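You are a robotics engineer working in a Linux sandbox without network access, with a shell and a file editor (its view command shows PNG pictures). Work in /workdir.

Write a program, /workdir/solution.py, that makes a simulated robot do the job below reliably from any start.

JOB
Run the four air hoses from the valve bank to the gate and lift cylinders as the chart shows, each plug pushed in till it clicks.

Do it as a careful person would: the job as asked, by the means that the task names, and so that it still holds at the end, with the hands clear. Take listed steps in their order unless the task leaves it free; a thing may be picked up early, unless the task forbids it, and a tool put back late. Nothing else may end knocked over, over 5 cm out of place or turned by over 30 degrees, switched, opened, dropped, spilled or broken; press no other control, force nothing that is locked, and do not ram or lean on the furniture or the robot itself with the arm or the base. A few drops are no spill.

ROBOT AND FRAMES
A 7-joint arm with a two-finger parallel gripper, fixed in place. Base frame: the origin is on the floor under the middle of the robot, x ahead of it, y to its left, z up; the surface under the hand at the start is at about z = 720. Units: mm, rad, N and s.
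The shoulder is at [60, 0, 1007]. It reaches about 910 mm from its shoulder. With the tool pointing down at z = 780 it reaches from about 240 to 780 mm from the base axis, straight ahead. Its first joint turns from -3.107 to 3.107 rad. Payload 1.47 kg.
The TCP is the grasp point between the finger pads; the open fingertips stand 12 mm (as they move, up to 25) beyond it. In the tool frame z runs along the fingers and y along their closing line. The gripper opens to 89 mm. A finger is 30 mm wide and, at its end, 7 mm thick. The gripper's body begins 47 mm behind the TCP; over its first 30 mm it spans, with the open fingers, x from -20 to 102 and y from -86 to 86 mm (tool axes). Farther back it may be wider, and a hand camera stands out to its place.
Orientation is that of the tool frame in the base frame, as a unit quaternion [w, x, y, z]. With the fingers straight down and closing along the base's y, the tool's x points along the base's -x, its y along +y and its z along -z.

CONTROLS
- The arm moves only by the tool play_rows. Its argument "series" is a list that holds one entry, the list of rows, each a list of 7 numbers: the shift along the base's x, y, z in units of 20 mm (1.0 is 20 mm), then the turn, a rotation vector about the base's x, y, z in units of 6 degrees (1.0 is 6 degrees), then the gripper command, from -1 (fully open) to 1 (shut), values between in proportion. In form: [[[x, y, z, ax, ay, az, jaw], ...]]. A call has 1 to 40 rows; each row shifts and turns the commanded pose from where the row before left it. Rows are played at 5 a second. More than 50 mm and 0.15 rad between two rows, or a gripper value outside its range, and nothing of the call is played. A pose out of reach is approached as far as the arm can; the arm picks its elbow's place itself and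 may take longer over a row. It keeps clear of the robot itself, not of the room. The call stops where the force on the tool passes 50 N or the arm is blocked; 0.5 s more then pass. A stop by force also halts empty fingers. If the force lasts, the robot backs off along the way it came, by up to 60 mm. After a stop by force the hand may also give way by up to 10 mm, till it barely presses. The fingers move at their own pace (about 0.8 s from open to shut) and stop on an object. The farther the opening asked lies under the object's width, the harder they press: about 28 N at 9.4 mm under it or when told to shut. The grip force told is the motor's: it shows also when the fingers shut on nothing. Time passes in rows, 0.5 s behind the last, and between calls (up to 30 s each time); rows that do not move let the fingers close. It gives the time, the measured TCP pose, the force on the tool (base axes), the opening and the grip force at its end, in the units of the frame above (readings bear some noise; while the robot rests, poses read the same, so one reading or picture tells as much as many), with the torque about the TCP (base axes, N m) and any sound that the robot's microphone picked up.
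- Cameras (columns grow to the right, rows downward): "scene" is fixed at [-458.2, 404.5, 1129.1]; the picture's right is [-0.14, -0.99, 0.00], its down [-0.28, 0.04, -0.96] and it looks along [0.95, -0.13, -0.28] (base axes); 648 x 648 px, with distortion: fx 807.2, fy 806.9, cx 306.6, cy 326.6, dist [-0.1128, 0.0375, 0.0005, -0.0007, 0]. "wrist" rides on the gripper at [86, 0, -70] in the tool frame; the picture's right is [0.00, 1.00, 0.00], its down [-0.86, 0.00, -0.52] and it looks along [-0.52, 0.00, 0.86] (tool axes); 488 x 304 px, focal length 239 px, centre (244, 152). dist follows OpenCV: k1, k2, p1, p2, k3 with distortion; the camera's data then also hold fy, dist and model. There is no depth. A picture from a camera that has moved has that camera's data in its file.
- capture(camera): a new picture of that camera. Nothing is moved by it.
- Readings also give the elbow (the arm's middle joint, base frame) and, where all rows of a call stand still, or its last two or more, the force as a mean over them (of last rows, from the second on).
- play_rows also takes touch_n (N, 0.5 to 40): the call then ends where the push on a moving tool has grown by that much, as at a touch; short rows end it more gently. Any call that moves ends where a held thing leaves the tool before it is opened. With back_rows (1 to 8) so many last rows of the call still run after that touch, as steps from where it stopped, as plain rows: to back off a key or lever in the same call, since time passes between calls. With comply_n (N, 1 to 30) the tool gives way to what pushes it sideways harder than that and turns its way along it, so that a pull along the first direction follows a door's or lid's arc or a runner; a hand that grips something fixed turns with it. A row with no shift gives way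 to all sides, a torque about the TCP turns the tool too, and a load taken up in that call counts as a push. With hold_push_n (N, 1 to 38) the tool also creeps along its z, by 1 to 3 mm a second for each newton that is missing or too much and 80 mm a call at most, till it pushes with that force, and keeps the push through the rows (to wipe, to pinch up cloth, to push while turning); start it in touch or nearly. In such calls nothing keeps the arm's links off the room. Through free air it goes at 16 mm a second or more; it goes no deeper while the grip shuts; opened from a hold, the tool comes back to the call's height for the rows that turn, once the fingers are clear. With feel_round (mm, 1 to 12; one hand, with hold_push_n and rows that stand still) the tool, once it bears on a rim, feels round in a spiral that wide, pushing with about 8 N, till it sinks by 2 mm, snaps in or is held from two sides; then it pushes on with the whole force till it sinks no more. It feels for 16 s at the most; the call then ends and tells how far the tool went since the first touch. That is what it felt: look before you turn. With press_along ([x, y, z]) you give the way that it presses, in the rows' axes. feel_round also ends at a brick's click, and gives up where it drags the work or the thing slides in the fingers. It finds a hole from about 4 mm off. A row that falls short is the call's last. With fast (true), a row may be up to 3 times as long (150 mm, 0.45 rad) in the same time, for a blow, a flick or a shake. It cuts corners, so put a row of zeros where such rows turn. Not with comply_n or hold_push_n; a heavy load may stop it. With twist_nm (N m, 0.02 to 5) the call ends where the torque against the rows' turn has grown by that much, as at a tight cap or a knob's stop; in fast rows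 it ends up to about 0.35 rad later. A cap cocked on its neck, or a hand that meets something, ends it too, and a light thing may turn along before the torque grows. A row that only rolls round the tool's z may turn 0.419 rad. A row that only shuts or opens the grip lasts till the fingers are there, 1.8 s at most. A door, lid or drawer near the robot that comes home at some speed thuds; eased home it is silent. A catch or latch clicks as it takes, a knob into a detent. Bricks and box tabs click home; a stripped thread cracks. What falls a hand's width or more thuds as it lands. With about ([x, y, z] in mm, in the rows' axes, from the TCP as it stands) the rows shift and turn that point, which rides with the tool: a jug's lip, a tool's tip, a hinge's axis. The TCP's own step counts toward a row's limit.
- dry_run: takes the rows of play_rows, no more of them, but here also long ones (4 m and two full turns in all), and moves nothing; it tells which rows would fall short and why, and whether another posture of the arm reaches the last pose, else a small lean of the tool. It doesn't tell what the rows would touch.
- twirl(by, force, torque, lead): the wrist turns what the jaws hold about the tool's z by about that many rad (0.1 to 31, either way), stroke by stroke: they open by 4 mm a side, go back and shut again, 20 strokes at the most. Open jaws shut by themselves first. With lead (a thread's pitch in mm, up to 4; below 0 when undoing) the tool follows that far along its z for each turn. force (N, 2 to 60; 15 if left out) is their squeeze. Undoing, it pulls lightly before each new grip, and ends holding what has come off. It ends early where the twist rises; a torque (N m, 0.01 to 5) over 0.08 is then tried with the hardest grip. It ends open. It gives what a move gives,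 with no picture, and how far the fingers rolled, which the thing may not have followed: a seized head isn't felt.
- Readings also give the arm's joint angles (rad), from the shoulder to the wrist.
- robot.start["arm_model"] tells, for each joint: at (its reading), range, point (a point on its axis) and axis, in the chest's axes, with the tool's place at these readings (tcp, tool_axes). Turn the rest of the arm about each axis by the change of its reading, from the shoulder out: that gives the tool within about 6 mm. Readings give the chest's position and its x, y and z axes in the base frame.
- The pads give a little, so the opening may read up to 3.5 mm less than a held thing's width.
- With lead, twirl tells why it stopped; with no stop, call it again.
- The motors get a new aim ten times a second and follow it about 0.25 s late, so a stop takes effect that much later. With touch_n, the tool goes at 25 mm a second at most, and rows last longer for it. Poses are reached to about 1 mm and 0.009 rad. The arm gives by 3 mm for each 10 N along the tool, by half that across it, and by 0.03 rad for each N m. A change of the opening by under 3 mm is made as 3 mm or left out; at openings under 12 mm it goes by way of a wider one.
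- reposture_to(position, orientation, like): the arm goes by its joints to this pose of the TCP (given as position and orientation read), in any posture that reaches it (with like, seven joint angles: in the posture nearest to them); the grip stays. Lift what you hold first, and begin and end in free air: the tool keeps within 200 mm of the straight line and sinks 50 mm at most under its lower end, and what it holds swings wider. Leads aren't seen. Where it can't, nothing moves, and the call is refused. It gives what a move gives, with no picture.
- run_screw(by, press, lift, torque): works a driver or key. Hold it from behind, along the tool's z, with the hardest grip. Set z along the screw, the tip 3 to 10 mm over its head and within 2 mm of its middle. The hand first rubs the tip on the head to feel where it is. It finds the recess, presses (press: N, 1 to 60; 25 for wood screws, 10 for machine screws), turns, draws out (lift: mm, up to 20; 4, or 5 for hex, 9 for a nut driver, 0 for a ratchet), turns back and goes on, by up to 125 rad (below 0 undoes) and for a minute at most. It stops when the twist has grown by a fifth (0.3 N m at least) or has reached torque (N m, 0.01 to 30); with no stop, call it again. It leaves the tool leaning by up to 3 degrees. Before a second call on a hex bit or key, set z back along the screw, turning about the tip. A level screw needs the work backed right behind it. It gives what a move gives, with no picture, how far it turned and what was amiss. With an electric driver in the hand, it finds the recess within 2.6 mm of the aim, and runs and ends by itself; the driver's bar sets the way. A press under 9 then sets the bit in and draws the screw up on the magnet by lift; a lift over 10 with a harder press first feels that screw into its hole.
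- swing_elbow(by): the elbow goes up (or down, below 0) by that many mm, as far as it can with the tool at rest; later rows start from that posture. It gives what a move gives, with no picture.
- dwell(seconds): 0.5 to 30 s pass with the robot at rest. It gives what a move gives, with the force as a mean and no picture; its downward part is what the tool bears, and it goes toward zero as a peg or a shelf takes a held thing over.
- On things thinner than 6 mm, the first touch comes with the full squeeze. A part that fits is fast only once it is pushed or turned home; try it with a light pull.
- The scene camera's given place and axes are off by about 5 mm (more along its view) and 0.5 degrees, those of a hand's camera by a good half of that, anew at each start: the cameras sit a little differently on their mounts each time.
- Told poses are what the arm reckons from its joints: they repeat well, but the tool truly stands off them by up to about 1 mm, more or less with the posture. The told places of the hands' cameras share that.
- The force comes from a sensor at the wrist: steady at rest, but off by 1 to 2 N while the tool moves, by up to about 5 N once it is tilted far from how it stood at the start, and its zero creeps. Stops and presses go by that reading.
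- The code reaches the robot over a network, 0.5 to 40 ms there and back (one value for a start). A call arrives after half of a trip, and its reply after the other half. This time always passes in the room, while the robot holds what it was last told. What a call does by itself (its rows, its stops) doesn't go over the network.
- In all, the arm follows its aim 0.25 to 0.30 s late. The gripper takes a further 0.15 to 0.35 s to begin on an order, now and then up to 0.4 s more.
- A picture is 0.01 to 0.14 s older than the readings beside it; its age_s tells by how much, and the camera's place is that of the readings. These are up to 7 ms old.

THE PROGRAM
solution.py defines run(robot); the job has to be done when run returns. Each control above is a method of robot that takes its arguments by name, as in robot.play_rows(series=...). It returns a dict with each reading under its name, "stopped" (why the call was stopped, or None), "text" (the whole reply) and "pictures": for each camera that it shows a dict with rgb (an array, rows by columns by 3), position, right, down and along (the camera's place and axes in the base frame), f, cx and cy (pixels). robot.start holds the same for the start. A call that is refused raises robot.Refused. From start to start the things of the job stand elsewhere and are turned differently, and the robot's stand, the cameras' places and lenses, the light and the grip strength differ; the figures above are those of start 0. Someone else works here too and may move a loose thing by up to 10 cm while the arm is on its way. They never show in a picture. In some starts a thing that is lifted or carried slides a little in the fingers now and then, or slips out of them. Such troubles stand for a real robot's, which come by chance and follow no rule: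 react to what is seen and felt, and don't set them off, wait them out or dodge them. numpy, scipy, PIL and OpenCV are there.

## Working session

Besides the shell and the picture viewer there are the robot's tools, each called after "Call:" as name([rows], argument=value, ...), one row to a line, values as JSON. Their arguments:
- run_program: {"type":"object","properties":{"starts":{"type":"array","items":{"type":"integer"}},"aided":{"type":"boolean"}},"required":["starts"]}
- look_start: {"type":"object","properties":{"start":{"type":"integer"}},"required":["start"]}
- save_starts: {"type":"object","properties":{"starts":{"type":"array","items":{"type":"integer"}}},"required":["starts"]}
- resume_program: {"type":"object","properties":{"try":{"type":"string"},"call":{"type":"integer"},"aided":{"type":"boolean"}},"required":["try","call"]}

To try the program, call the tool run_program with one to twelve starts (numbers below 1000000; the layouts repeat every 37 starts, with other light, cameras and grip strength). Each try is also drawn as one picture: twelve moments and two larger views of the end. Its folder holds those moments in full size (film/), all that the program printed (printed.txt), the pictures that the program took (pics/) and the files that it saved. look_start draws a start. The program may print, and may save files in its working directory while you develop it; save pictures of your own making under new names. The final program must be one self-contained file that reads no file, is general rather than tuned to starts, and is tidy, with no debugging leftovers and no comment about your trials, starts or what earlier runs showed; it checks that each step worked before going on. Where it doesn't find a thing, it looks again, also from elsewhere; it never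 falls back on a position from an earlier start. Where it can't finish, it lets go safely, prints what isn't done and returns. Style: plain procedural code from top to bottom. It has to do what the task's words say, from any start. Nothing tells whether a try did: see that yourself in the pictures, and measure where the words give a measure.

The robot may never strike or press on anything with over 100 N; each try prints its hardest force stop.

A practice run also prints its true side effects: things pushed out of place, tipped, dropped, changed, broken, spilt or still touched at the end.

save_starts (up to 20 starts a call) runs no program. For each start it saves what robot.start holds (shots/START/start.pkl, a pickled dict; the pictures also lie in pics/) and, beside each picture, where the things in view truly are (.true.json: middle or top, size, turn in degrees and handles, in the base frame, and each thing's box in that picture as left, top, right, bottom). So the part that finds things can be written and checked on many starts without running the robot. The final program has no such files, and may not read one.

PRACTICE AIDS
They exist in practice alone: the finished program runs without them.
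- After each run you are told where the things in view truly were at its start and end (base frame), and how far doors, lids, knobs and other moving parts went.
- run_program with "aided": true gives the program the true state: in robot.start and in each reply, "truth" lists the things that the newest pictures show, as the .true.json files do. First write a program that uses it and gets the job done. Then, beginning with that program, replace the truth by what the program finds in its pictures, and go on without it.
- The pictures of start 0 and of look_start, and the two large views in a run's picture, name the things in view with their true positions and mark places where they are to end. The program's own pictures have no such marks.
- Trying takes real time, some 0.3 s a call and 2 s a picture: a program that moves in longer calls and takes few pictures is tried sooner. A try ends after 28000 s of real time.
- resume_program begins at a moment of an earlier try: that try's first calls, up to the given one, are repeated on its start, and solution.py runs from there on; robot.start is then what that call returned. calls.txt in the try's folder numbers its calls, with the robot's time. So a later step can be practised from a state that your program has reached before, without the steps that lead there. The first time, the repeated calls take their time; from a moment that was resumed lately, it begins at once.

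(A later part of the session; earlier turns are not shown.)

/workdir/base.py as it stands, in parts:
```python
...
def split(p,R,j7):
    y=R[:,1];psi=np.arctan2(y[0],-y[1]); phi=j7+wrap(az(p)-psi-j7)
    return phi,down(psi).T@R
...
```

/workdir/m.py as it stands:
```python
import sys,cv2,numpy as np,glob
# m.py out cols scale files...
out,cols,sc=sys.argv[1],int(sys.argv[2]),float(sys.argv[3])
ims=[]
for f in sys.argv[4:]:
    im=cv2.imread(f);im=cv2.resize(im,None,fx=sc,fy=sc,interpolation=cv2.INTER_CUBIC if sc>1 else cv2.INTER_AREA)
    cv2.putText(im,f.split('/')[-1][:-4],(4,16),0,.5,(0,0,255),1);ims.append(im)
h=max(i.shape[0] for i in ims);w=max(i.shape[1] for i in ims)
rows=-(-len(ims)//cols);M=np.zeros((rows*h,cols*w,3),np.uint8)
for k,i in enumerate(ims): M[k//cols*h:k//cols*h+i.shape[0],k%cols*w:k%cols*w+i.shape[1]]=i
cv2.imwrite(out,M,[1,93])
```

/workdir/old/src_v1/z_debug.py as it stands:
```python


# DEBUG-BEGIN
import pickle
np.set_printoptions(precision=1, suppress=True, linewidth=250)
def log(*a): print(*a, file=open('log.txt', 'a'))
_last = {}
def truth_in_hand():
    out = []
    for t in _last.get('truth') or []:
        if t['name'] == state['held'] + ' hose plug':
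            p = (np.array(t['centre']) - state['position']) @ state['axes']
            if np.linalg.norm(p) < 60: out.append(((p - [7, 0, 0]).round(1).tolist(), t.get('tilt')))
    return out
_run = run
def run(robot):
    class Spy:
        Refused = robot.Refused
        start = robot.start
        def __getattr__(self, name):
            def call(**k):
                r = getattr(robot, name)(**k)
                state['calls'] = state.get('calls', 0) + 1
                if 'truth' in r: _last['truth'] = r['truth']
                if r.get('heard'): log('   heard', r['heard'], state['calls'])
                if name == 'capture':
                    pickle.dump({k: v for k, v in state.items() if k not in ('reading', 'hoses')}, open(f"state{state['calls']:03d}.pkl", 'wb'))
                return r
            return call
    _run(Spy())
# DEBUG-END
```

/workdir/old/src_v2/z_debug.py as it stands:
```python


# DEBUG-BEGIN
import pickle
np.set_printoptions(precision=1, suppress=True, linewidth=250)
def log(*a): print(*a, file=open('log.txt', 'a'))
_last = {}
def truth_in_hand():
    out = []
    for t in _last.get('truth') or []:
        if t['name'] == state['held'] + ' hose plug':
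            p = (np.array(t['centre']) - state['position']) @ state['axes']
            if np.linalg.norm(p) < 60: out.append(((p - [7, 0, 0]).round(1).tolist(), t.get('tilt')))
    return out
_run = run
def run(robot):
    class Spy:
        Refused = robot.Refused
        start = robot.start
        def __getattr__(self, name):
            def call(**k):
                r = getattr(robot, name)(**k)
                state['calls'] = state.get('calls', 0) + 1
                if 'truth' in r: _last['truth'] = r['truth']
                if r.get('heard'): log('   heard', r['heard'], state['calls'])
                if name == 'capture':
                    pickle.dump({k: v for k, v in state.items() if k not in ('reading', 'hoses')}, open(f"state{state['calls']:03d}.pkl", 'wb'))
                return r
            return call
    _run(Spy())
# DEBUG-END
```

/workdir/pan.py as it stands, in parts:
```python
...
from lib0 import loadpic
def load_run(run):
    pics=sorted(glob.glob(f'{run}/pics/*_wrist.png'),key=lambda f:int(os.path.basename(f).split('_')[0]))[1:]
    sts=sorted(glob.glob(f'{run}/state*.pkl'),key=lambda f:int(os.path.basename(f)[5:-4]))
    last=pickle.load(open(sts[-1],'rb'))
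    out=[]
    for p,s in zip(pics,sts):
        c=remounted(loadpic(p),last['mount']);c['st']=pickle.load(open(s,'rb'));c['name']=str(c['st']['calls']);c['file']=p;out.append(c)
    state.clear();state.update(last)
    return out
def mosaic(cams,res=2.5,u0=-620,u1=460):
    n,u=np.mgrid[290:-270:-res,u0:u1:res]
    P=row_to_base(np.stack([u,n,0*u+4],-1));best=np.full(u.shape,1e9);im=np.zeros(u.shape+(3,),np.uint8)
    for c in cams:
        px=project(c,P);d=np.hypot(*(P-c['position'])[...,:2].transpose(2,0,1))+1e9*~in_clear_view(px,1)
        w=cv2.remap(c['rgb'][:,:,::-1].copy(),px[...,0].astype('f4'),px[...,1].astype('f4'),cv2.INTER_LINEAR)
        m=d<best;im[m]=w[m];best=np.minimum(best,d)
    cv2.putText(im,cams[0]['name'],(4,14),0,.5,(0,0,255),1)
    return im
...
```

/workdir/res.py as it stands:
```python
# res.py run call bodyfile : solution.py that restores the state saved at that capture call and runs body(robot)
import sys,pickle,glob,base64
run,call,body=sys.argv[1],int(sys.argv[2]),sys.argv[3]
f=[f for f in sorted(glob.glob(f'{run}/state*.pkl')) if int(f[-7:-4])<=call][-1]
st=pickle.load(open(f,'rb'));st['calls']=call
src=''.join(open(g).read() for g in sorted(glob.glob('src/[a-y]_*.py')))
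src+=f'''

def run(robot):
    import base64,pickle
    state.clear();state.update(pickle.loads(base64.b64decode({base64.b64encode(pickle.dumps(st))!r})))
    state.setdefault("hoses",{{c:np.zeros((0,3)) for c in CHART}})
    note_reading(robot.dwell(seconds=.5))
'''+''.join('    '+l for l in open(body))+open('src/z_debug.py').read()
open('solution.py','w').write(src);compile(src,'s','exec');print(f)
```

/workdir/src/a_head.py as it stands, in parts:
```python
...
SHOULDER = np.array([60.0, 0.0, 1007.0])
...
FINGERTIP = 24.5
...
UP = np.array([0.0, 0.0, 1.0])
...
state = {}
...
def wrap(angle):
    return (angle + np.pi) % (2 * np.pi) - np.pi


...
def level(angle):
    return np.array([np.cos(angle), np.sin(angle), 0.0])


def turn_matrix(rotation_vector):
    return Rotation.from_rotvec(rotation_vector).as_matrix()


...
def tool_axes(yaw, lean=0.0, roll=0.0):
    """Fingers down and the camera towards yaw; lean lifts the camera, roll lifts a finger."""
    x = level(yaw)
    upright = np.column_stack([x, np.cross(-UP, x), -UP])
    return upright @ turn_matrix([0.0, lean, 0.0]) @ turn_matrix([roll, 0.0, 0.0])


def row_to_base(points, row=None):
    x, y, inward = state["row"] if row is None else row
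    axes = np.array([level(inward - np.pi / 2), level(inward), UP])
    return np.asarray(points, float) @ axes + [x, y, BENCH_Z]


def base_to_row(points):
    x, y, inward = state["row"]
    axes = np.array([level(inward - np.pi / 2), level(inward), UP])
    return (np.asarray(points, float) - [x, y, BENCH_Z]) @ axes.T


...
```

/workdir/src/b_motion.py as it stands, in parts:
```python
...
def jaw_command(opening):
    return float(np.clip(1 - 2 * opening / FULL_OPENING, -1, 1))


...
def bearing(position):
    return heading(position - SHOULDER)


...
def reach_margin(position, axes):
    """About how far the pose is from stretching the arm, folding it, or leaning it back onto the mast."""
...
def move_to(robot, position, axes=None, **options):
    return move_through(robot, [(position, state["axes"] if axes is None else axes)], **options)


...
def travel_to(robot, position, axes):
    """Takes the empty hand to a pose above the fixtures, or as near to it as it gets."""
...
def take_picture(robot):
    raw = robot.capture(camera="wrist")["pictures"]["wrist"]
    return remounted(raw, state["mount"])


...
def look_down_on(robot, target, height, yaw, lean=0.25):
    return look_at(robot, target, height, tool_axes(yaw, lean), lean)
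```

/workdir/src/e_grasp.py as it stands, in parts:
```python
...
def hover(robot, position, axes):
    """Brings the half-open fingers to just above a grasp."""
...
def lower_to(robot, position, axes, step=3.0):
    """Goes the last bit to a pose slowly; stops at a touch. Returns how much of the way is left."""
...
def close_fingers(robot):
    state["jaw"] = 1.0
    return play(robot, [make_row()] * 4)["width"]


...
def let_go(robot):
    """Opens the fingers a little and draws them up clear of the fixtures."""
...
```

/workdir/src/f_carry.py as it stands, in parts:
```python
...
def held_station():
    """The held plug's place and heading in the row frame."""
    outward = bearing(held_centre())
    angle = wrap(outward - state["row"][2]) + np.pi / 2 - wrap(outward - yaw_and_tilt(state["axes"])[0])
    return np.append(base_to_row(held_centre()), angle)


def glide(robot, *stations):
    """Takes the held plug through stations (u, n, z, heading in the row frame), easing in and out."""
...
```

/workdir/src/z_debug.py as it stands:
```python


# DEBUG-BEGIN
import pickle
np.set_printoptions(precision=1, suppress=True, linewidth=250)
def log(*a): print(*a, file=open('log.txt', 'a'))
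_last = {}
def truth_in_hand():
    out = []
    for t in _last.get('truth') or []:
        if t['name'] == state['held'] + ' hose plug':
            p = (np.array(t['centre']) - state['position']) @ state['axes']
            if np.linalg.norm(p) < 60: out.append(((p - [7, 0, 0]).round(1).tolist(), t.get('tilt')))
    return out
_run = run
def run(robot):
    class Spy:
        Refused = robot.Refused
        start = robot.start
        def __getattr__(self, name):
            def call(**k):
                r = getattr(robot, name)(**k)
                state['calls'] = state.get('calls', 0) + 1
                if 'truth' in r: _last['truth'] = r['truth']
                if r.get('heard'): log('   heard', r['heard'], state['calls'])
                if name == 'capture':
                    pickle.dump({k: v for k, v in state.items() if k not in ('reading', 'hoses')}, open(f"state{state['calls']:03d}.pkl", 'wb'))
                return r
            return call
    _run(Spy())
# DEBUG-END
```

View /workdir/v/a.jpg

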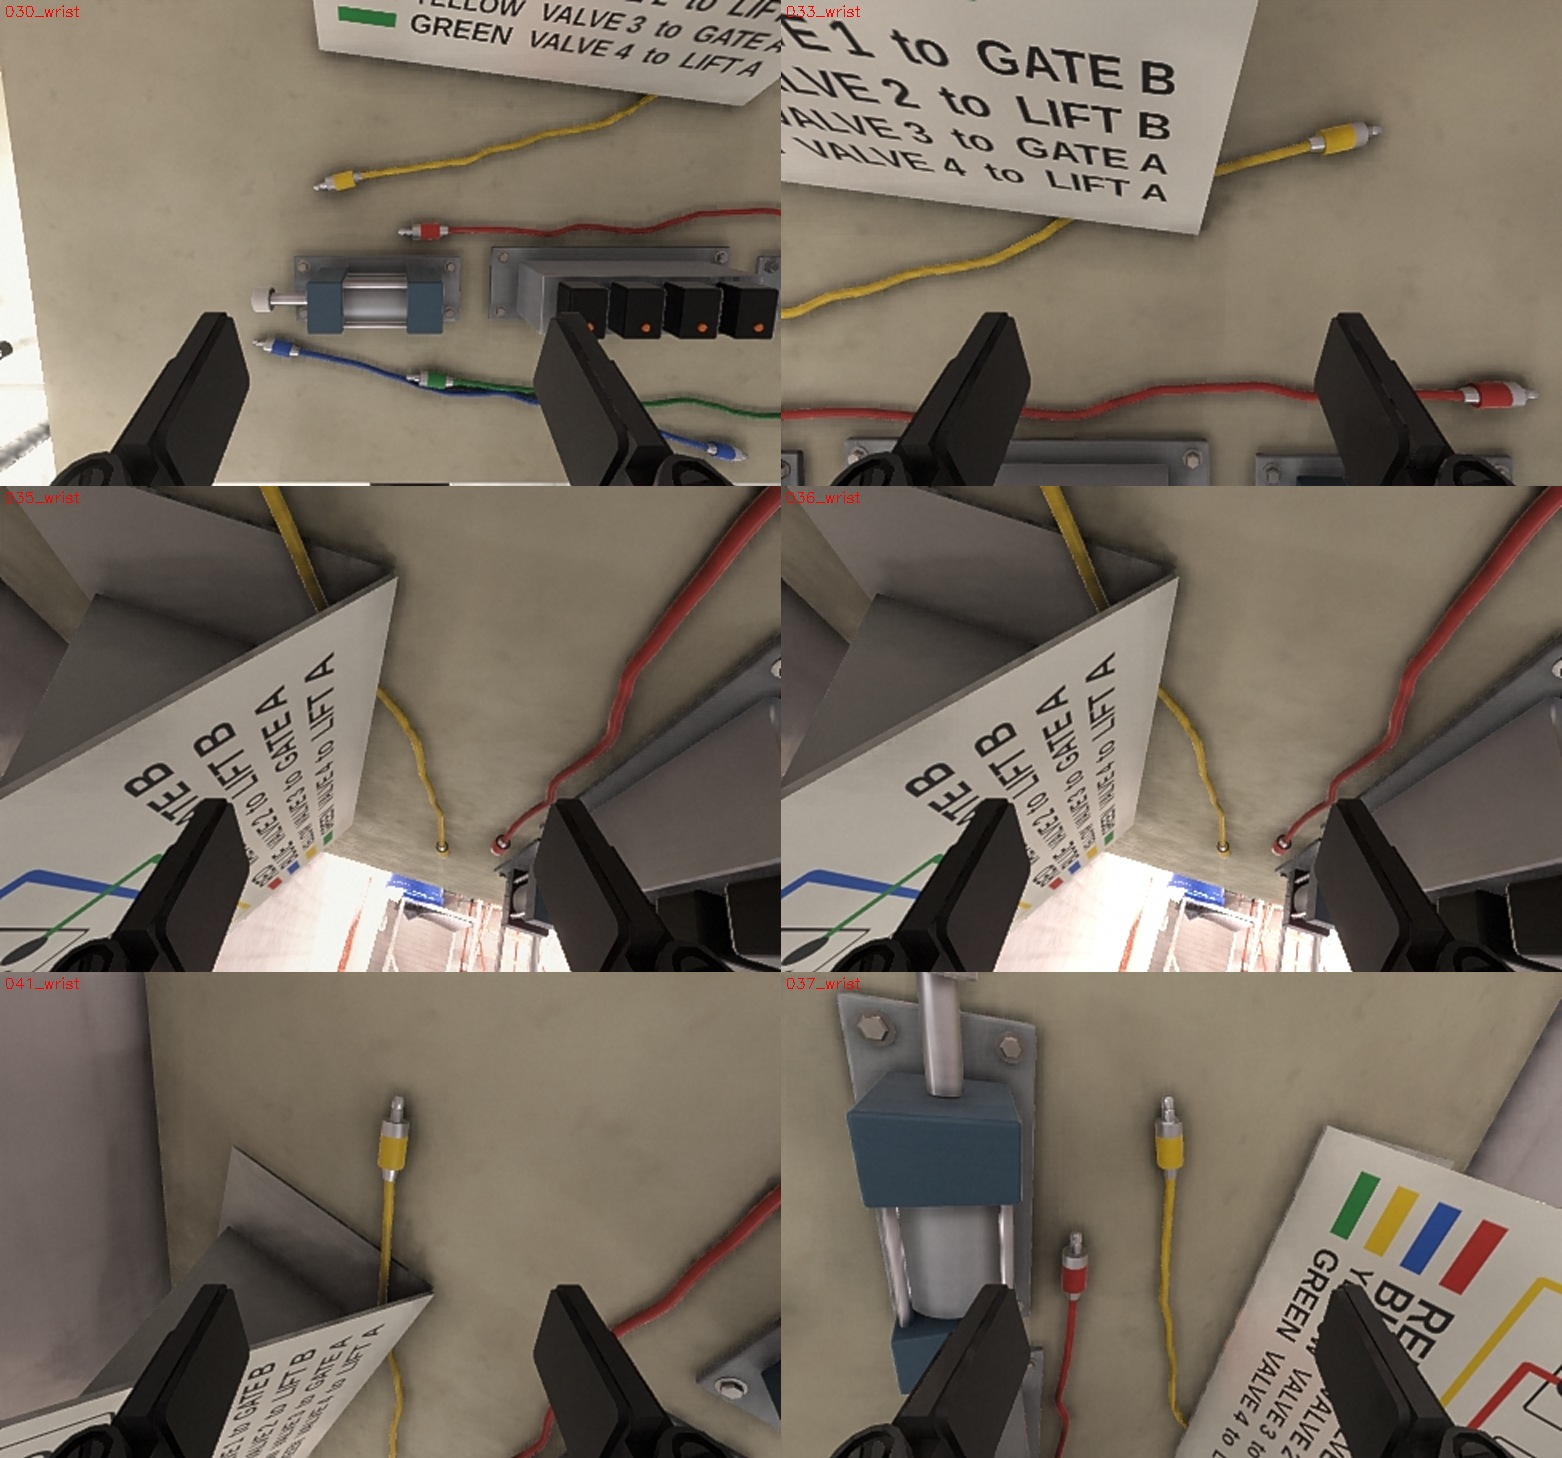

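View /workdir/v/b.jpg

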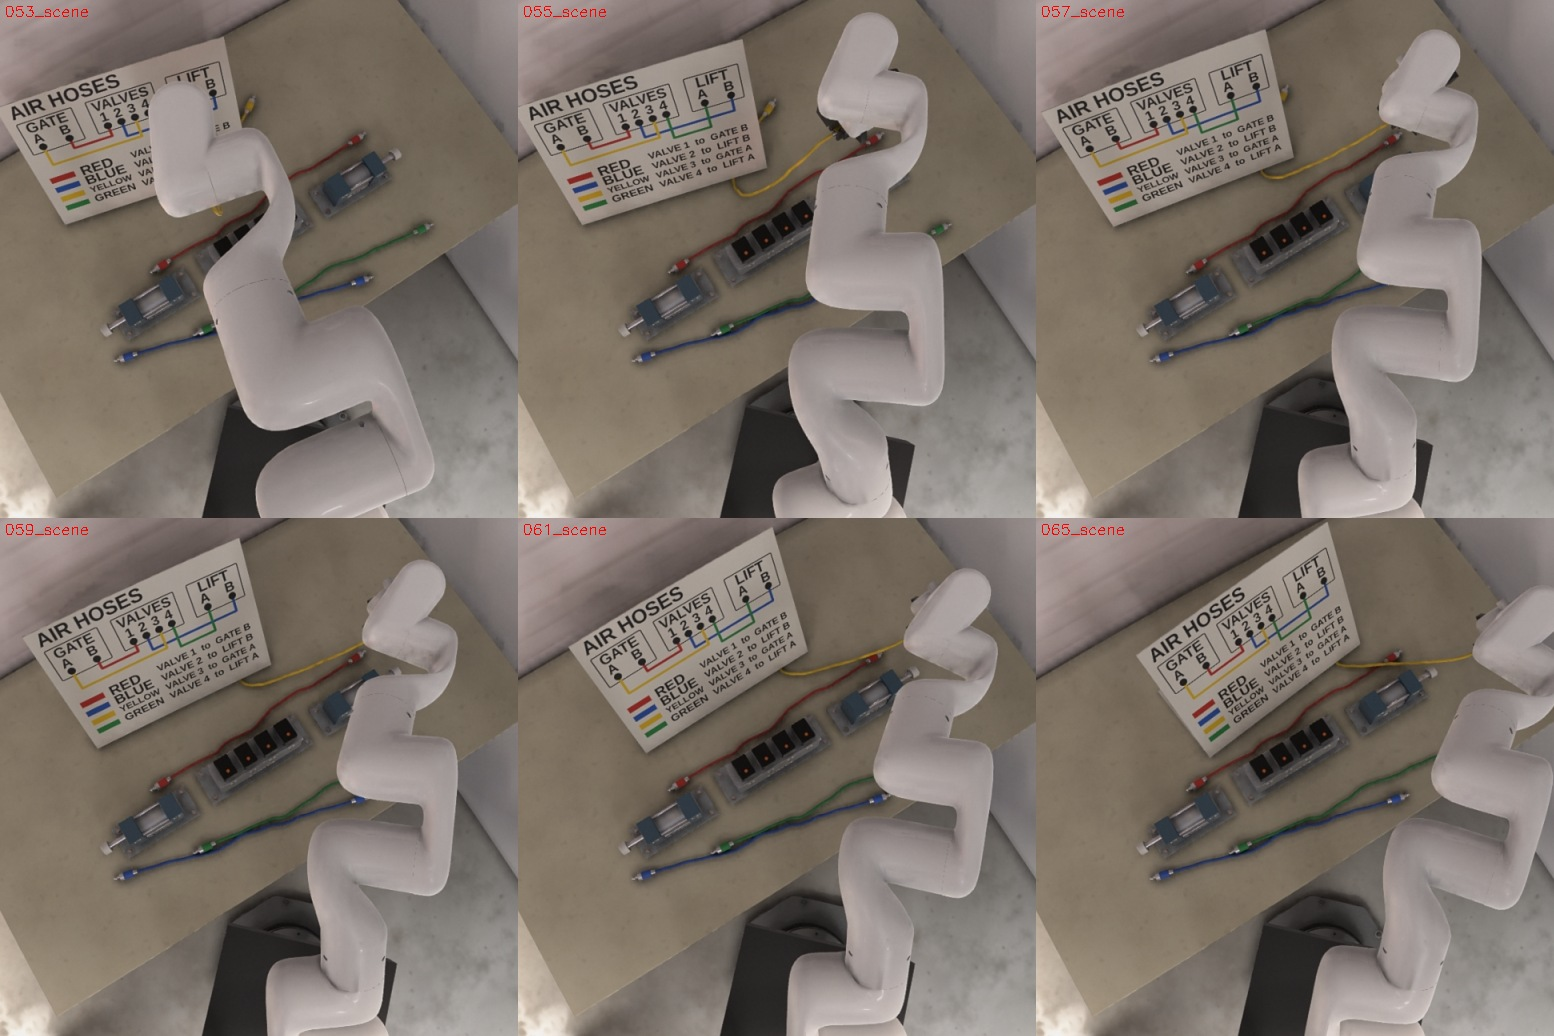

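```bash
cd /workdir && cat dev.py lib0.py | head -60; cat runs/022_start9/calls.txt | cut -c1-100 | head -40; cat > t19.py <<'E'
exec(open('pan.py').read().split("if __name__")[0])
cams=load_run('runs/022_start9')
for c in cams: print(c['name'],base_to_row(c['position']).round())
print(state['row'],base_to_row(SHOULDER))
g=[c for c in cams if c['name'] in sys.argv[1:]]
ims=[mosaic([c],1.0,-400,400)[:300] for c in g]
cv2.imwrite('v/a.jpg',np.vstack(ims))
E
python3 t19.py 24 26 28 30
```

```text
import pickle,glob,json,sys,os
def log(*a): pass
for f in sorted(glob.glob('src/[a-y]_*.py')): exec(compile(open(f).read(),f,'exec'))
np.set_printoptions(precision=2,suppress=True,linewidth=200)
def truth(s):
    T={}
    for c in('scene','wrist'):
        for t in json.load(open(f'shots/{s%37}/pics/000_{c}.true.json'))['things']: T[(t['name'],tuple(t['centre']))]=t
    out=[]
    for (n,c),t in T.items():
        if n.endswith('plug'):
            h=[v for k,v in T.items() if k[0]==n.split()[0]+' air hose']
            c=np.array(c);cs=np.array(h[0]['corners']);e=cs[np.linalg.norm(cs-c,axis=1).argmin()]
            d=unit(c-e);out.append((n.split()[0],c-7*d,d))
    return out
import numpy as np, cv2, pickle
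from scipy.spatial.transform import Rotation as Rot
np.set_printoptions(precision=2,suppress=True,linewidth=200)
def rays(cam,uv):
    uv=np.asarray(uv,float).reshape(-1,2)
    if 'dist' in cam:
        K=np.array([[cam['f'],0,cam['cx']],[0,cam['fy'],cam['cy']],[0,0,1]])
        n=cv2.undistortPoints(uv[:,None],K,np.array(cam['dist']))[:,0]
    else: n=(uv-[cam['cx'],cam['cy']])/cam['f']
    d=n[:,:1]*cam['right']+n[:,1:]*cam['down']+cam['along']
    return d/np.linalg.norm(d,axis=1)[:,None]
def tri(obs):
    A=np.zeros((3,3));b=np.zeros(3)
    for cam,uv in obs:
        d=rays(cam,uv)[0];M=np.eye(3)-np.outer(d,d);A+=M;b+=M@cam['position']
    return np.linalg.solve(A,b)
def dots(rgb):
    h=cv2.cvtColor(rgb,cv2.COLOR_RGB2HSV)
    m=((h[...,0]>4)&(h[...,0]<17)&(h[...,1]>120)&(h[...,2]>70)).astype(np.uint8)
    n,l,st,c=cv2.connectedComponentsWithStats(m)
    return [(c[i],st[i,4]) for i in range(1,n)]
import json
def loadpic(f):
    c=json.load(open(f[:-4]+'.json'));c={k:(np.array(v) if isinstance(v,list) else v) for k,v in c.items()}
    c['rgb']=cv2.imread(f)[:,:,::-1].copy();return c
def proj(cam,P):
    d=np.asarray(P,float)-cam['position']
    x=d@cam['right'];y=d@cam['down'];z=d@cam['along'];x=x/z;y=y/z
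    if 'dist' in cam:
        k1,k2,p1,p2,k3=cam['dist'];r=x*x+y*y;g=1+k1*r+k2*r*r+k3*r**3
        x,y=x*g+2*p1*x*y+p2*(r+2*x*x),y*g+p1*(r+2*y*y)+2*p2*x*y
    return np.stack([x*cam['f']+cam['cx'],y*cam.get('fy',cam['f'])+cam['cy']],-1)
def rect(cam,O,a,b,ra,rb,res):
    A,B=np.meshgrid(np.arange(ra[0],ra[1]+1e-6,res),np.arange(rb[0],rb[1]+1e-6,res))
    uv=proj(cam,O+A[...,None]*a+B[...,None]*b).astype(np.float32)
    return cv2.remap(cam['rgb'],uv[...,0],uv[...,1],cv2.INTER_CUBIC)
1 4.8 s play_rows
2 4.8 s capture
3 7.6 s play_rows
4 7.7 s capture
5 11.2 s play_rows
6 11.3 s capture
7 15.4 s play_rows
8 15.5 s capture
9 17.6 s play_rows
10 17.6 s capture
11 26.2 s play_rows
12 27.6 s play_rows
13 27.6 s capture
14 32.9 s play_rows
15 32.9 s capture
16 34.9 s play_rows
17 34.9 s capture
18 36.7 s play_rows
19 36.7 s capture
20 38.3 s play_rows
21 38.3 s capture
22 40.3 s play_rows
23 40.3 s capture
24 43.1 s play_rows
25 43.1 s capture
26 46.9 s play_rows
27 46.9 s capture
28 51.2 s play_rows
29 51.2 s capture
2 [  5.  28. 400.]
4 [-77.  66. 264.]
6 [ 70.  74. 264.]
8 [ 243. -138.  196.]
10 [  37. -131.  196.]
13 [-295. -120.  196.]
15 [-236.   -6.  400.]
17 [  2. -22. 399.]
19 [199. -30. 400.]
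21 [198. 130. 399.]
23 [ -1. 130. 400.]
25 [-231.  131.  399.]
27 [101. 216. 260.]
29 [222. 178. 135.]
[487.27 219.91   0.79] [-146.74 -457.59  287.  ]Traceback (most recent call last):
  File "/workdir/t19.py", line 7, in <module>
    cv2.imwrite('v/a.jpg',np.vstack(ims))
                          ~~~~~~~~~^^^^^
    return _nx.concatenate(arrs, 0, dtype=dtype, casting=casting)
           ~~~~~~~~~~~~~~~^^^^^^^^^^^^^^^^^^^^^^^^^^^^^^^^^^^^^^^
ValueError: need at least one array to concatenate
```

```bash
cd /workdir && sed -i 's/mosaic(\[c\],1.0,-400,400)\[:300\]/mosaic([c],1.0,-400,400)[:260]/' t19.py && sed -i 's/np.mgrid\[290:-270:-res/np.mgrid[NTOP:-270:-res/; s/^def load_run/NTOP=290\ndef load_run/' pan.py && sed -i 's/^g=\[/NTOP=360\ng=[/' t19.py && python3 t19.py 21 23 25 27 | tail -1
```

```text
[487.27 219.91   0.79] [-146.74 -457.59  287.  ]
```

View /workdir/v/a.jpg

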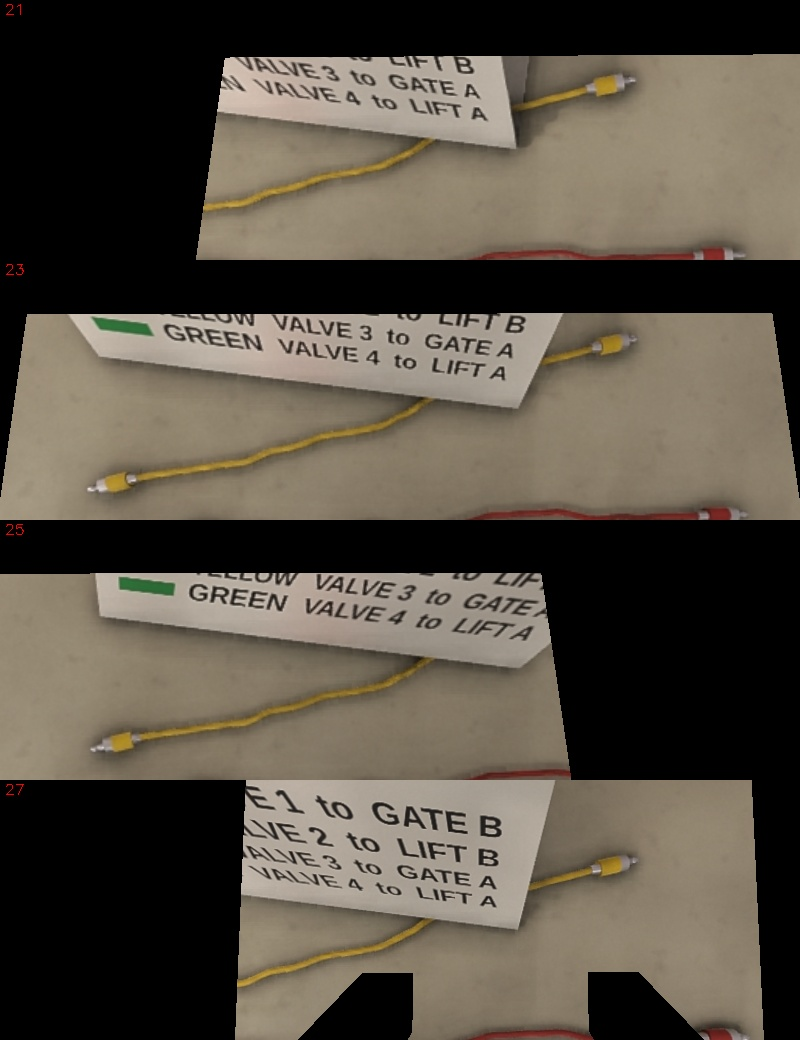

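```bash
cd /workdir && cat > body9.py <<'E'
yaw = state["row"][2] - np.pi / 2 + np.radians(192)
axes = tool_axes(yaw)
spot = row_to_base([-10, 198, 0.5])
axes = turn_matrix(0.12 * level(yaw + np.pi)) @ axes
position = spot + 2.0 * UP - FINGERTIP * axes[:, 2]
log(base_to_row(position), base_to_row(spot), wrap(bearing(spot) - yaw))
hover(robot, position, axes)
take_picture(robot)
log(lower_to(robot, position, axes))
log(close_fingers(robot))
take_picture(robot)
d = row_to_base([1, -0.125, 0]) - row_to_base([0, 0, 0])
move_to(robot, state["position"] + 3 * UP, step=3.0)
for k in range(5):
    move_to(robot, state["position"] + 35 * d, step=6.0)
    take_picture(robot)
    robot.capture(camera="scene")
move_to(robot, state["position"] - 40 * level(state["row"][2]), step=6.0)
let_go(robot)
look_down_on(robot, row_to_base([0, 130, 0]), 400, state["row"][2], 0.4)
E
python3 res.py runs/022_start9 25 body9.py
```

```text
runs/022_start9/state025.pkl
```

Call:
resume_program(try="022_start9", call=25)

```text
start 9: the program ran to its end; ended at 80 s after 33 calls; force stops 0; side effects: none; picture: runs/030_start9/film.png
truly, at the start (base frame, mm): red air hose middle [598.0, 244.0, 724.0]; red hose plug middle [409.0, 420.0, 728.0], turned -169.0 degrees; red hose plug middle [787.0, 68.0, 728.0], turned -158.0 degrees; blue air hose middle [343.0, 221.0, 724.0]; blue hose plug middle [210.0, 442.0, 728.0], turned 58.0 degrees; blue hose plug middle [477.0, 0.0, 728.0], turned -159.0 degrees; yellow air hose middle [605.0, 385.0, 727.0]; yellow hose plug middle [383.0, 517.0, 728.0], turned -121.0 degrees; yellow hose plug middle [831.0, 264.0, 729.0], turned 48.0 degrees; green air hose middle [459.0, 95.0, 724.0]; green hose plug middle [301.0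, 299.0, 728.0], turned 175.0 degrees; green hose plug middle [617.0, -109.0, 728.0], turned -162.0 degrees
truly, at the end (base frame, mm): red air hose middle [598.0, 244.0, 724.0]; red hose plug middle [409.0, 420.0, 728.0], turned -171.0 degrees; red hose plug middle [787.0, 68.0, 728.0], turned -159.0 degrees; blue air hose middle [343.0, 221.0, 724.0]; blue hose plug middle [210.0, 442.0, 728.0], turned 58.0 degrees; blue hose plug middle [477.0, 0.0, 728.0], turned -159.0 degrees; yellow air hose middle [693.0, 256.0, 729.0]; yellow hose plug middle [516.0, 402.0, 728.0], turned -146.0 degrees; green air hose middle [459.0, 95.0, 724.0]; green hose plug middle [301.0, 299.0, 728.0], turned 175.0 degrees; green hose plug middle [617.0, -109.0, 728.0], turned -162.0 degrees; hose chart middle [720.0, 364.0, 853.0], turned -44.0 degrees
```

```bash
cd /workdir && cat runs/030_start9/log.txt; python3 m.py v/a.jpg 3 1.0 runs/030_start9/pics/*_wrist.png; python3 m.py v/b.jpg 3 0.8 runs/030_start9/pics/*_scene.png
```

```text
[ -9.4 195.1  26.8] [-10.  198.    0.5] -1.985868875460803
0.623012938130369
5.6
```

View /workdir/v/a.jpg

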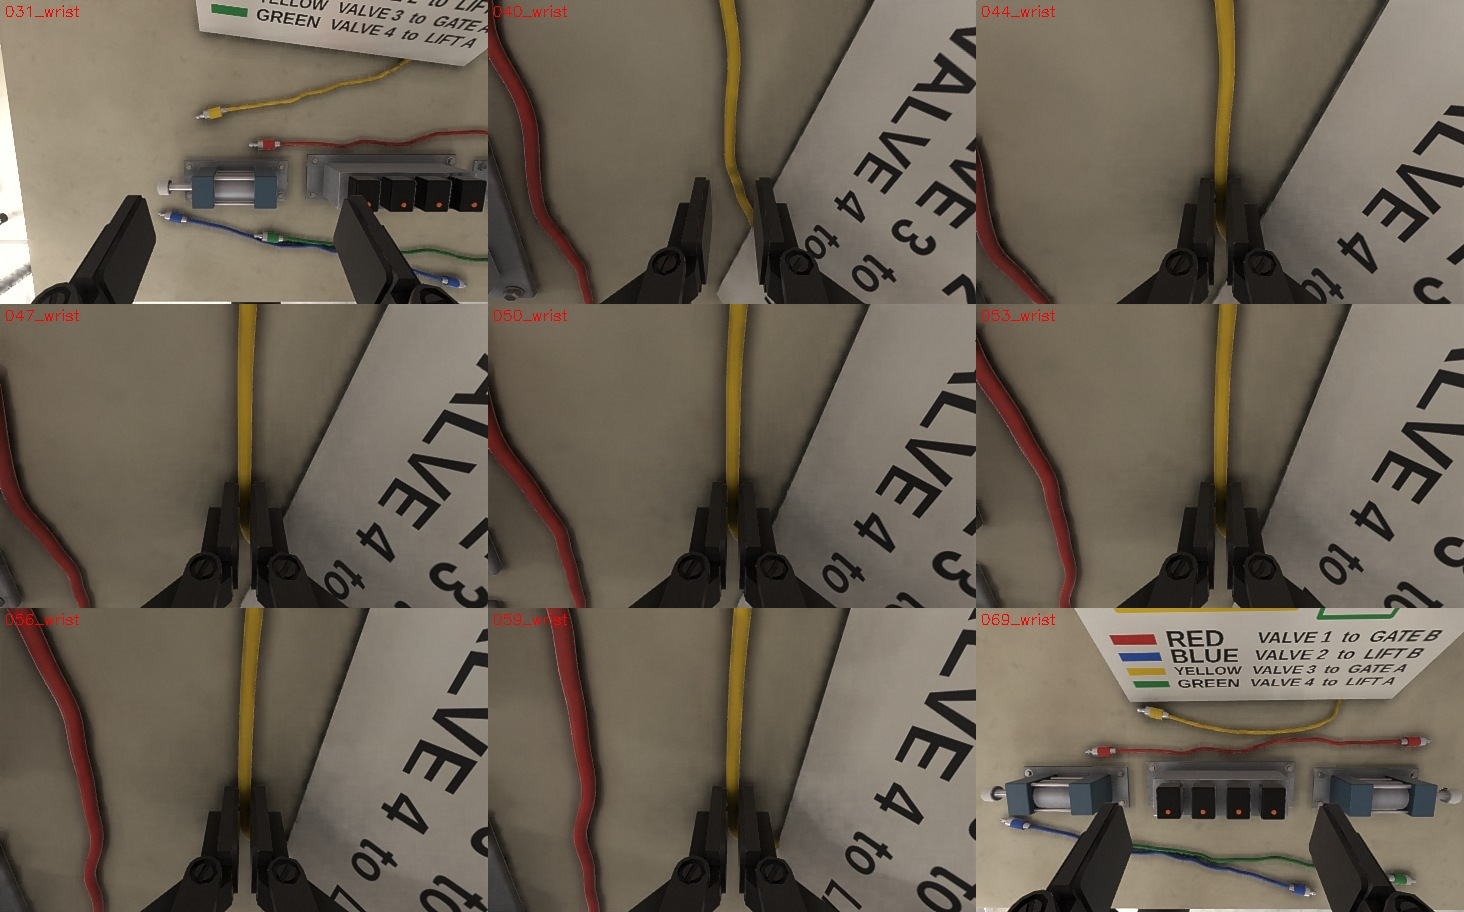

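```bash
cd /workdir && for d in runs/02[0-7]_start9 runs/030_start9; do echo $d; ls $d | tr '\n' ' '; echo; tail -3 $d/printed.txt | cut -c1-300; done; grep -l "chart" shots/*/pics/*.true.json | head; grep -h -o '"name": "[^"]*"' shots/*/pics/*.true.json | sort | uniq -c
```

```text
runs/020_start9
calls.txt film film.png log.txt pics printed.txt solution.py state002.pkl state004.pkl state006.pkl state008.pkl state010.pkl state013.pkl state015.pkl state017.pkl state019.pkl state021.pkl state023.pkl state027.pkl state032.pkl state043.pkl state045.pkl state047.pkl state049.pkl state051.pkl state053.pkl state057.pkl state062.pkl state074.pkl state076.pkl state078.pkl state080.pkl state082.pkl state084.pkl state088.pkl state099.pkl state101.pkl state103.pkl state105.pkl state107.pkl state112.pkl state117.pkl state128.pkl state130.pkl state132.pkl state134.pkl state136.pkl state138.pkl state145.pkl state150.pkl state159.pkl state161.pkl state163.pkl state165.pkl state167.pkl state171.pkl state173.pkl state175.pkl state177.pkl state183.pkl state195.pkl state197.pkl state199.pkl state201.pkl state203.pkl state205.pkl state207.pkl state209.pkl state216.pkl state221.pkl state233.pkl state235.pkl state237.pkl state239.pkl state243.pkl state245.pkl state252.pkl state258.pkl state269.pkl state271.pkl state273.pkl state275.pkl state277.pkl state279.pkl state281.pkl state283.pkl state285.pkl state292.pkl state304.pkl state306.pkl state308.pkl state310.pkl state312.pkl state314.pkl state316.pkl state318.pkl state321.pkl state323.pkl state325.pkl state329.pkl state331.pkl state333.pkl state335.pkl state337.pkl state340.pkl state342.pkl state344.pkl state346.pkl state348.pkl state350.pkl state352.pkl state354.pkl state357.pkl state359.pkl state361.pkl state365.pkl state367.pkl state369.pkl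 state371.pkl state373.pkl state376.pkl state378.pkl state380.pkl state382.pkl state384.pkl state386.pkl state390.pkl state392.pkl state394.pkl state396.pkl state398.pkl state402.pkl state404.pkl state409.pkl state424.pkl state426.pkl state428.pkl state430.pkl state432.pkl state434.pkl state436.pkl state438.pkl state446.pkl state448.pkl state450.pkl state452.pkl state454.pkl state456.pkl state458.pkl state460.pkl state463.pkl state465.pkl state467.pkl state471.pkl state473.pkl state475.pkl state477.pkl state479.pkl state485.pkl state487.pkl state489.pkl state491.pkl state493.pkl state495.pkl state499.pkl state501.pkl state503.pkl state505.pkl state507.pkl state511.pkl state514.pkl state516.pkl state518.pkl state520.pkl state522.pkl state524.pkl state528.pkl state530.pkl state532.pkl state534.pkl state536.pkl state539.pkl state541.pkl state543.pkl state545.pkl state547.pkl state549.pkl state551.pkl state553.pkl state555.pkl state557.pkl state559.pkl state562.pkl state564.pkl state566.pkl state568.pkl state570.pkl state572.pkl state576.pkl state578.pkl state580.pkl state582.pkl state584.pkl state587.pkl state589.pkl state591.pkl state593.pkl state595.pkl state597.pkl state599.pkl state601.pkl state603.pkl state605.pkl state607.pkl state610.pkl state612.pkl state614.pkl state616.pkl state618.pkl state620.pkl state624.pkl state626.pkl state628.pkl state630.pkl state632.pkl state635.pkl state637.pkl state639.pkl state641.pkl state643.pkl state645.pkl state647.pkl state649.pkl state651.pkl state653.pkl state655.pkl state658.pkl state660.pkl state662.pkl state664.pkl state666.pkl state668.pkl state672.pkl state674.pkl state676.pkl state678.pkl state680.pkl state683.pkl state685.pkl state687.pkl state689.pkl state691.pkl state693.pkl state695.pkl state697.pkl state699.pkl state701.pkl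 state703.pkl state706.pkl state708.pkl state710.pkl 
done 6
runs/022_start9
calls.txt film film.png log.txt pics printed.txt solution.py state002.pkl state004.pkl state006.pkl state008.pkl state010.pkl state013.pkl state015.pkl state017.pkl state019.pkl state021.pkl state023.pkl state025.pkl state027.pkl state029.pkl 
runs/023_start9
calls.txt film film.png pics printed.txt solution.py state033.pkl state035.pkl 
  File "solution.py", line 785, in look_closely
    raise Trouble(f"the {plug['colour']} plug is not where it was seen")
<run_path>.Trouble: the yellow plug is not where it was seen
runs/024_start9
calls.txt film film.png pics printed.txt solution.py state028.pkl state030.pkl 
    tint = tints(camera["rgb"]) - state["bench tint"]
                                  ~~~~~^^^^^^^^^^^^^^
KeyError: 'bench tint'
runs/025_start9
calls.txt film film.png log.txt pics printed.txt solution.py state030.pkl state032.pkl state036.pkl state041.pkl state043.pkl state045.pkl state047.pkl state049.pkl state051.pkl state053.pkl 
runs/026_start9
calls.txt film film.png log.txt pics printed.txt solution.py state030.pkl state032.pkl state036.pkl state040.pkl state042.pkl state044.pkl state046.pkl state048.pkl state050.pkl state052.pkl 
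runs/027_start9
calls.txt film film.png log.txt pics printed.txt solution.py state030.pkl state032.pkl state038.pkl state042.pkl state045.pkl state047.pkl state049.pkl state051.pkl state053.pkl state055.pkl 
runs/030_start9
calls.txt film film.png log.txt pics printed.txt solution.py state032.pkl state035.pkl state038.pkl state039.pkl state041.pkl state042.pkl state044.pkl state045.pkl state047.pkl state048.pkl state050.pkl state051.pkl state058.pkl 
shots/10/pics/000_scene.true.json
shots/10/pics/000_wrist.true.json
shots/11/pics/000_scene.true.json
shots/11/pics/000_wrist.true.json
shots/18/pics/000_scene.true.json
shots/18/pics/000_wrist.true.json
shots/2/pics/000_scene.true.json
shots/2/pics/000_wrist.true.json
shots/3/pics/000_scene.true.json
shots/3/pics/000_wrist.true.json
     74 "name": "blue air hose"
    148 "name": "blue hose plug"
     74 "name": "green air hose"
    142 "name": "green hose plug"
     16 "name": "hose chart"
     74 "name": "red air hose"
    142 "name": "red hose plug"
     74 "name": "yellow air hose"
    146 "name": "yellow hose plug"
```

View /workdir/runs/030_start9/film.png

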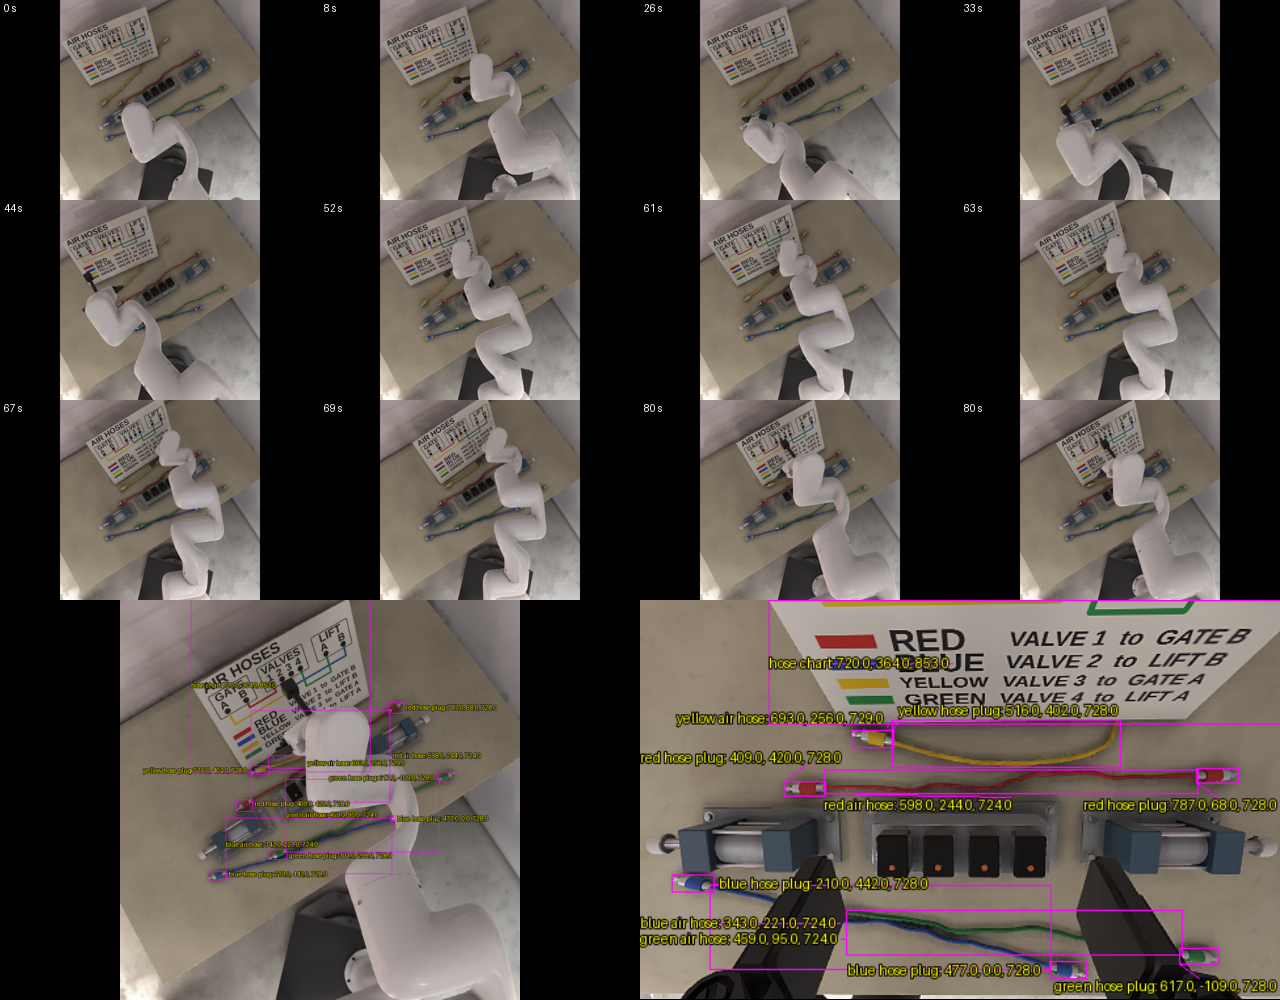

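```bash
cd /workdir && cat > body9.py <<'E'
centre = row_to_base([208, 275, 8])
yaw = state["row"][2] - np.pi / 2 + np.radians(48)
axes = tool_axes(yaw, 0.6)
axes = turn_matrix(0.0 * level(yaw)) @ axes
position = centre - 7 * UP + 15 * axes[:, 0] - FINGERTIP * axes[:, 2]
log(base_to_row(position), reach_margin(position, axes))
state["jaw"] = jaw_command(44)
travel_to(robot, position - 110 * axes[:, 2], axes)
log(lower_to(robot, position - 30 * axes[:, 2], axes, 5.0))
take_picture(robot)
log(lower_to(robot, position, axes))
log(close_fingers(robot))
take_picture(robot)
robot.capture(camera="scene")
state["grip"] = (centre - state["position"]) @ state["axes"]
state["held"] = "yellow"
for st in ([230, 245, 14, 0.8], [280, 215, 20, 0.6], [340, 190, 25, 0.4], [400, 160, 30, 0.3], [440, 110, 40, 0.2], [470, 40, 60, 0.0]):
    try:
        glide(robot, st)
    except Trouble as t:
        log(t)
    log(held_station(), state["reading"]["width"], state["reading"]["wrist_force"])
    robot.capture(camera="scene")
let_go(robot)
look_down_on(robot, row_to_base([0, 130, 0]), 400, state["row"][2], 0.4)
E
python3 res.py runs/022_start9 25 body9.py
```

```text
runs/022_start9/state025.pkl
```

Call:
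resume_program(try="022_start9", call=25)

```text
start 9: the program ran to its end; ended at 71 s after 24 calls; force stops 0; side effects: none; picture: runs/031_start9/film.png
truly, at the start (base frame, mm): red air hose middle [598.0, 244.0, 724.0]; red hose plug middle [409.0, 420.0, 728.0], turned -169.0 degrees; red hose plug middle [787.0, 68.0, 728.0], turned -158.0 degrees; blue air hose middle [343.0, 221.0, 724.0]; blue hose plug middle [210.0, 442.0, 728.0], turned 58.0 degrees; blue hose plug middle [477.0, 0.0, 728.0], turned -159.0 degrees; yellow air hose middle [605.0, 385.0, 727.0]; yellow hose plug middle [383.0, 517.0, 728.0], turned -121.0 degrees; yellow hose plug middle [831.0, 264.0, 729.0], turned 48.0 degrees; green air hose middle [459.0, 95.0, 724.0]; green hose plug middle [301.0, 299.0, 728.0], turned 175.0 degrees; green hose plug middle [617.0, -109.0, 728.0], turned -162.0 degrees
truly, at the end (base frame, mm): red air hose middle [598.0, 244.0, 724.0]; red hose plug middle [409.0, 420.0, 728.0], turned -169.0 degrees; red hose plug middle [787.0, 68.0, 728.0], turned -158.0 degrees; blue air hose middle [343.0, 221.0, 724.0]; blue hose plug middle [210.0, 442.0, 728.0], turned 58.0 degrees; blue hose plug middle [477.0, 0.0, 728.0], turned -159.0 degrees; yellow air hose middle [611.0, 393.0, 733.0]; yellow hose plug middle [394.0, 518.0, 728.0], turned -128.0 degrees; yellow hose plug middle [851.0, 328.0, 731.0], turned 74.0 degrees; green air hose middle [459.0, 95.0, 724.0]; green hose plug middle [301.0, 299.0, 728.0], turned 175.0 degrees; green hose plug middle [617.0, -109.0, 728.0], turned -162.0 degrees; hose chart middle [671.0, 517.0, 854.0], turned -51.0 degrees
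```

```bash
cd /workdir && cat runs/031_start9/log.txt; python3 m.py v/a.jpg 3 1.0 runs/031_start9/pics/*_wrist.png runs/031_start9/pics/*_scene.png
```

```text
[207.  273.9  29.7] 15.568827372105602
30.84394175542556
53.86566911650116
0.0
the yellow hose slipped out
[230.  245.2  14.5   0.8] 0.0 [-0.1, -0.2, 0.1]
the yellow hose slipped out
[279.5 214.4  19.3   0.6] 0.0 [-0.1, 0.1, 0.2]
the yellow hose slipped out
[340.6 189.8  25.5   0.4] 0.0 [-0.3, 0.4, 0.2]
the yellow hose slipped out
[399.1 160.5  29.5   0.3] 0.0 [-0.1, 0.2, 0.1]
the yellow hose slipped out
[441.  109.5  40.1   0.2] 0.0 [-0.2, 0.2, 0.0]
the yellow hose slipped out
[470.2  40.1  60.7   0. ] 0.0 [-0.1, 0.2, 0.1]
```

View /workdir/runs/031_start9/film.png

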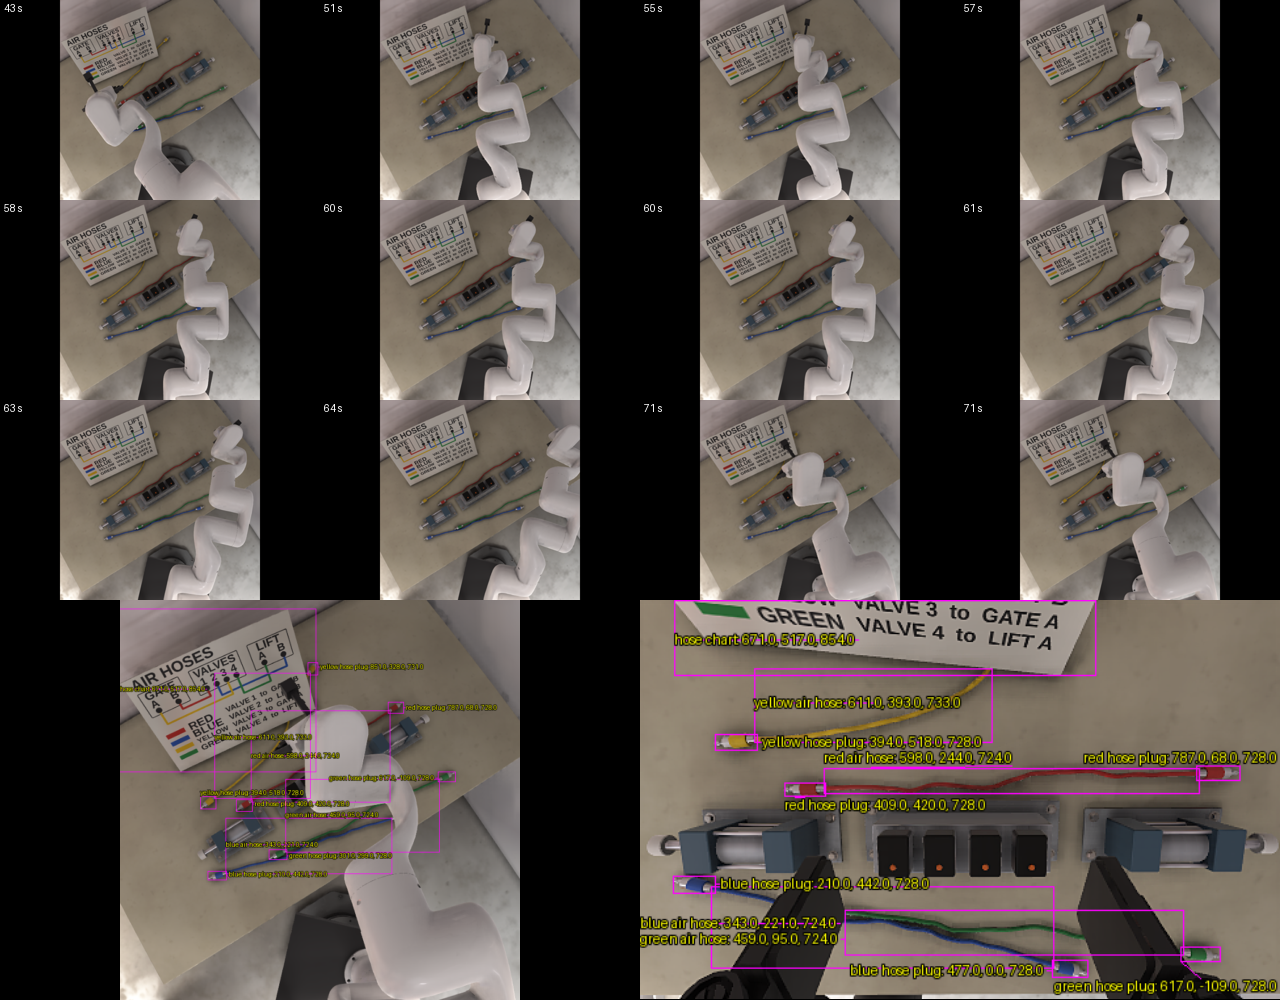

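```bash
cd /workdir && cat runs/031_start9/calls.txt | tail -26 | head -12; python3 m.py v/a.jpg 3 1.0 runs/031_start9/pics/*_wrist.png runs/031_start9/film/0[12]*.png
```

```text
24 43.1 s play_rows
25 43.1 s capture
26 44.1 s dwell
27 47.5 s play_rows
28 50.6 s play_rows
29 50.6 s capture
30 52.1 s play_rows
31 55.1 s play_rows
32 55.1 s capture
33 55.2 s capture
34 57.0 s play_rows
35 57.0 s capture
```

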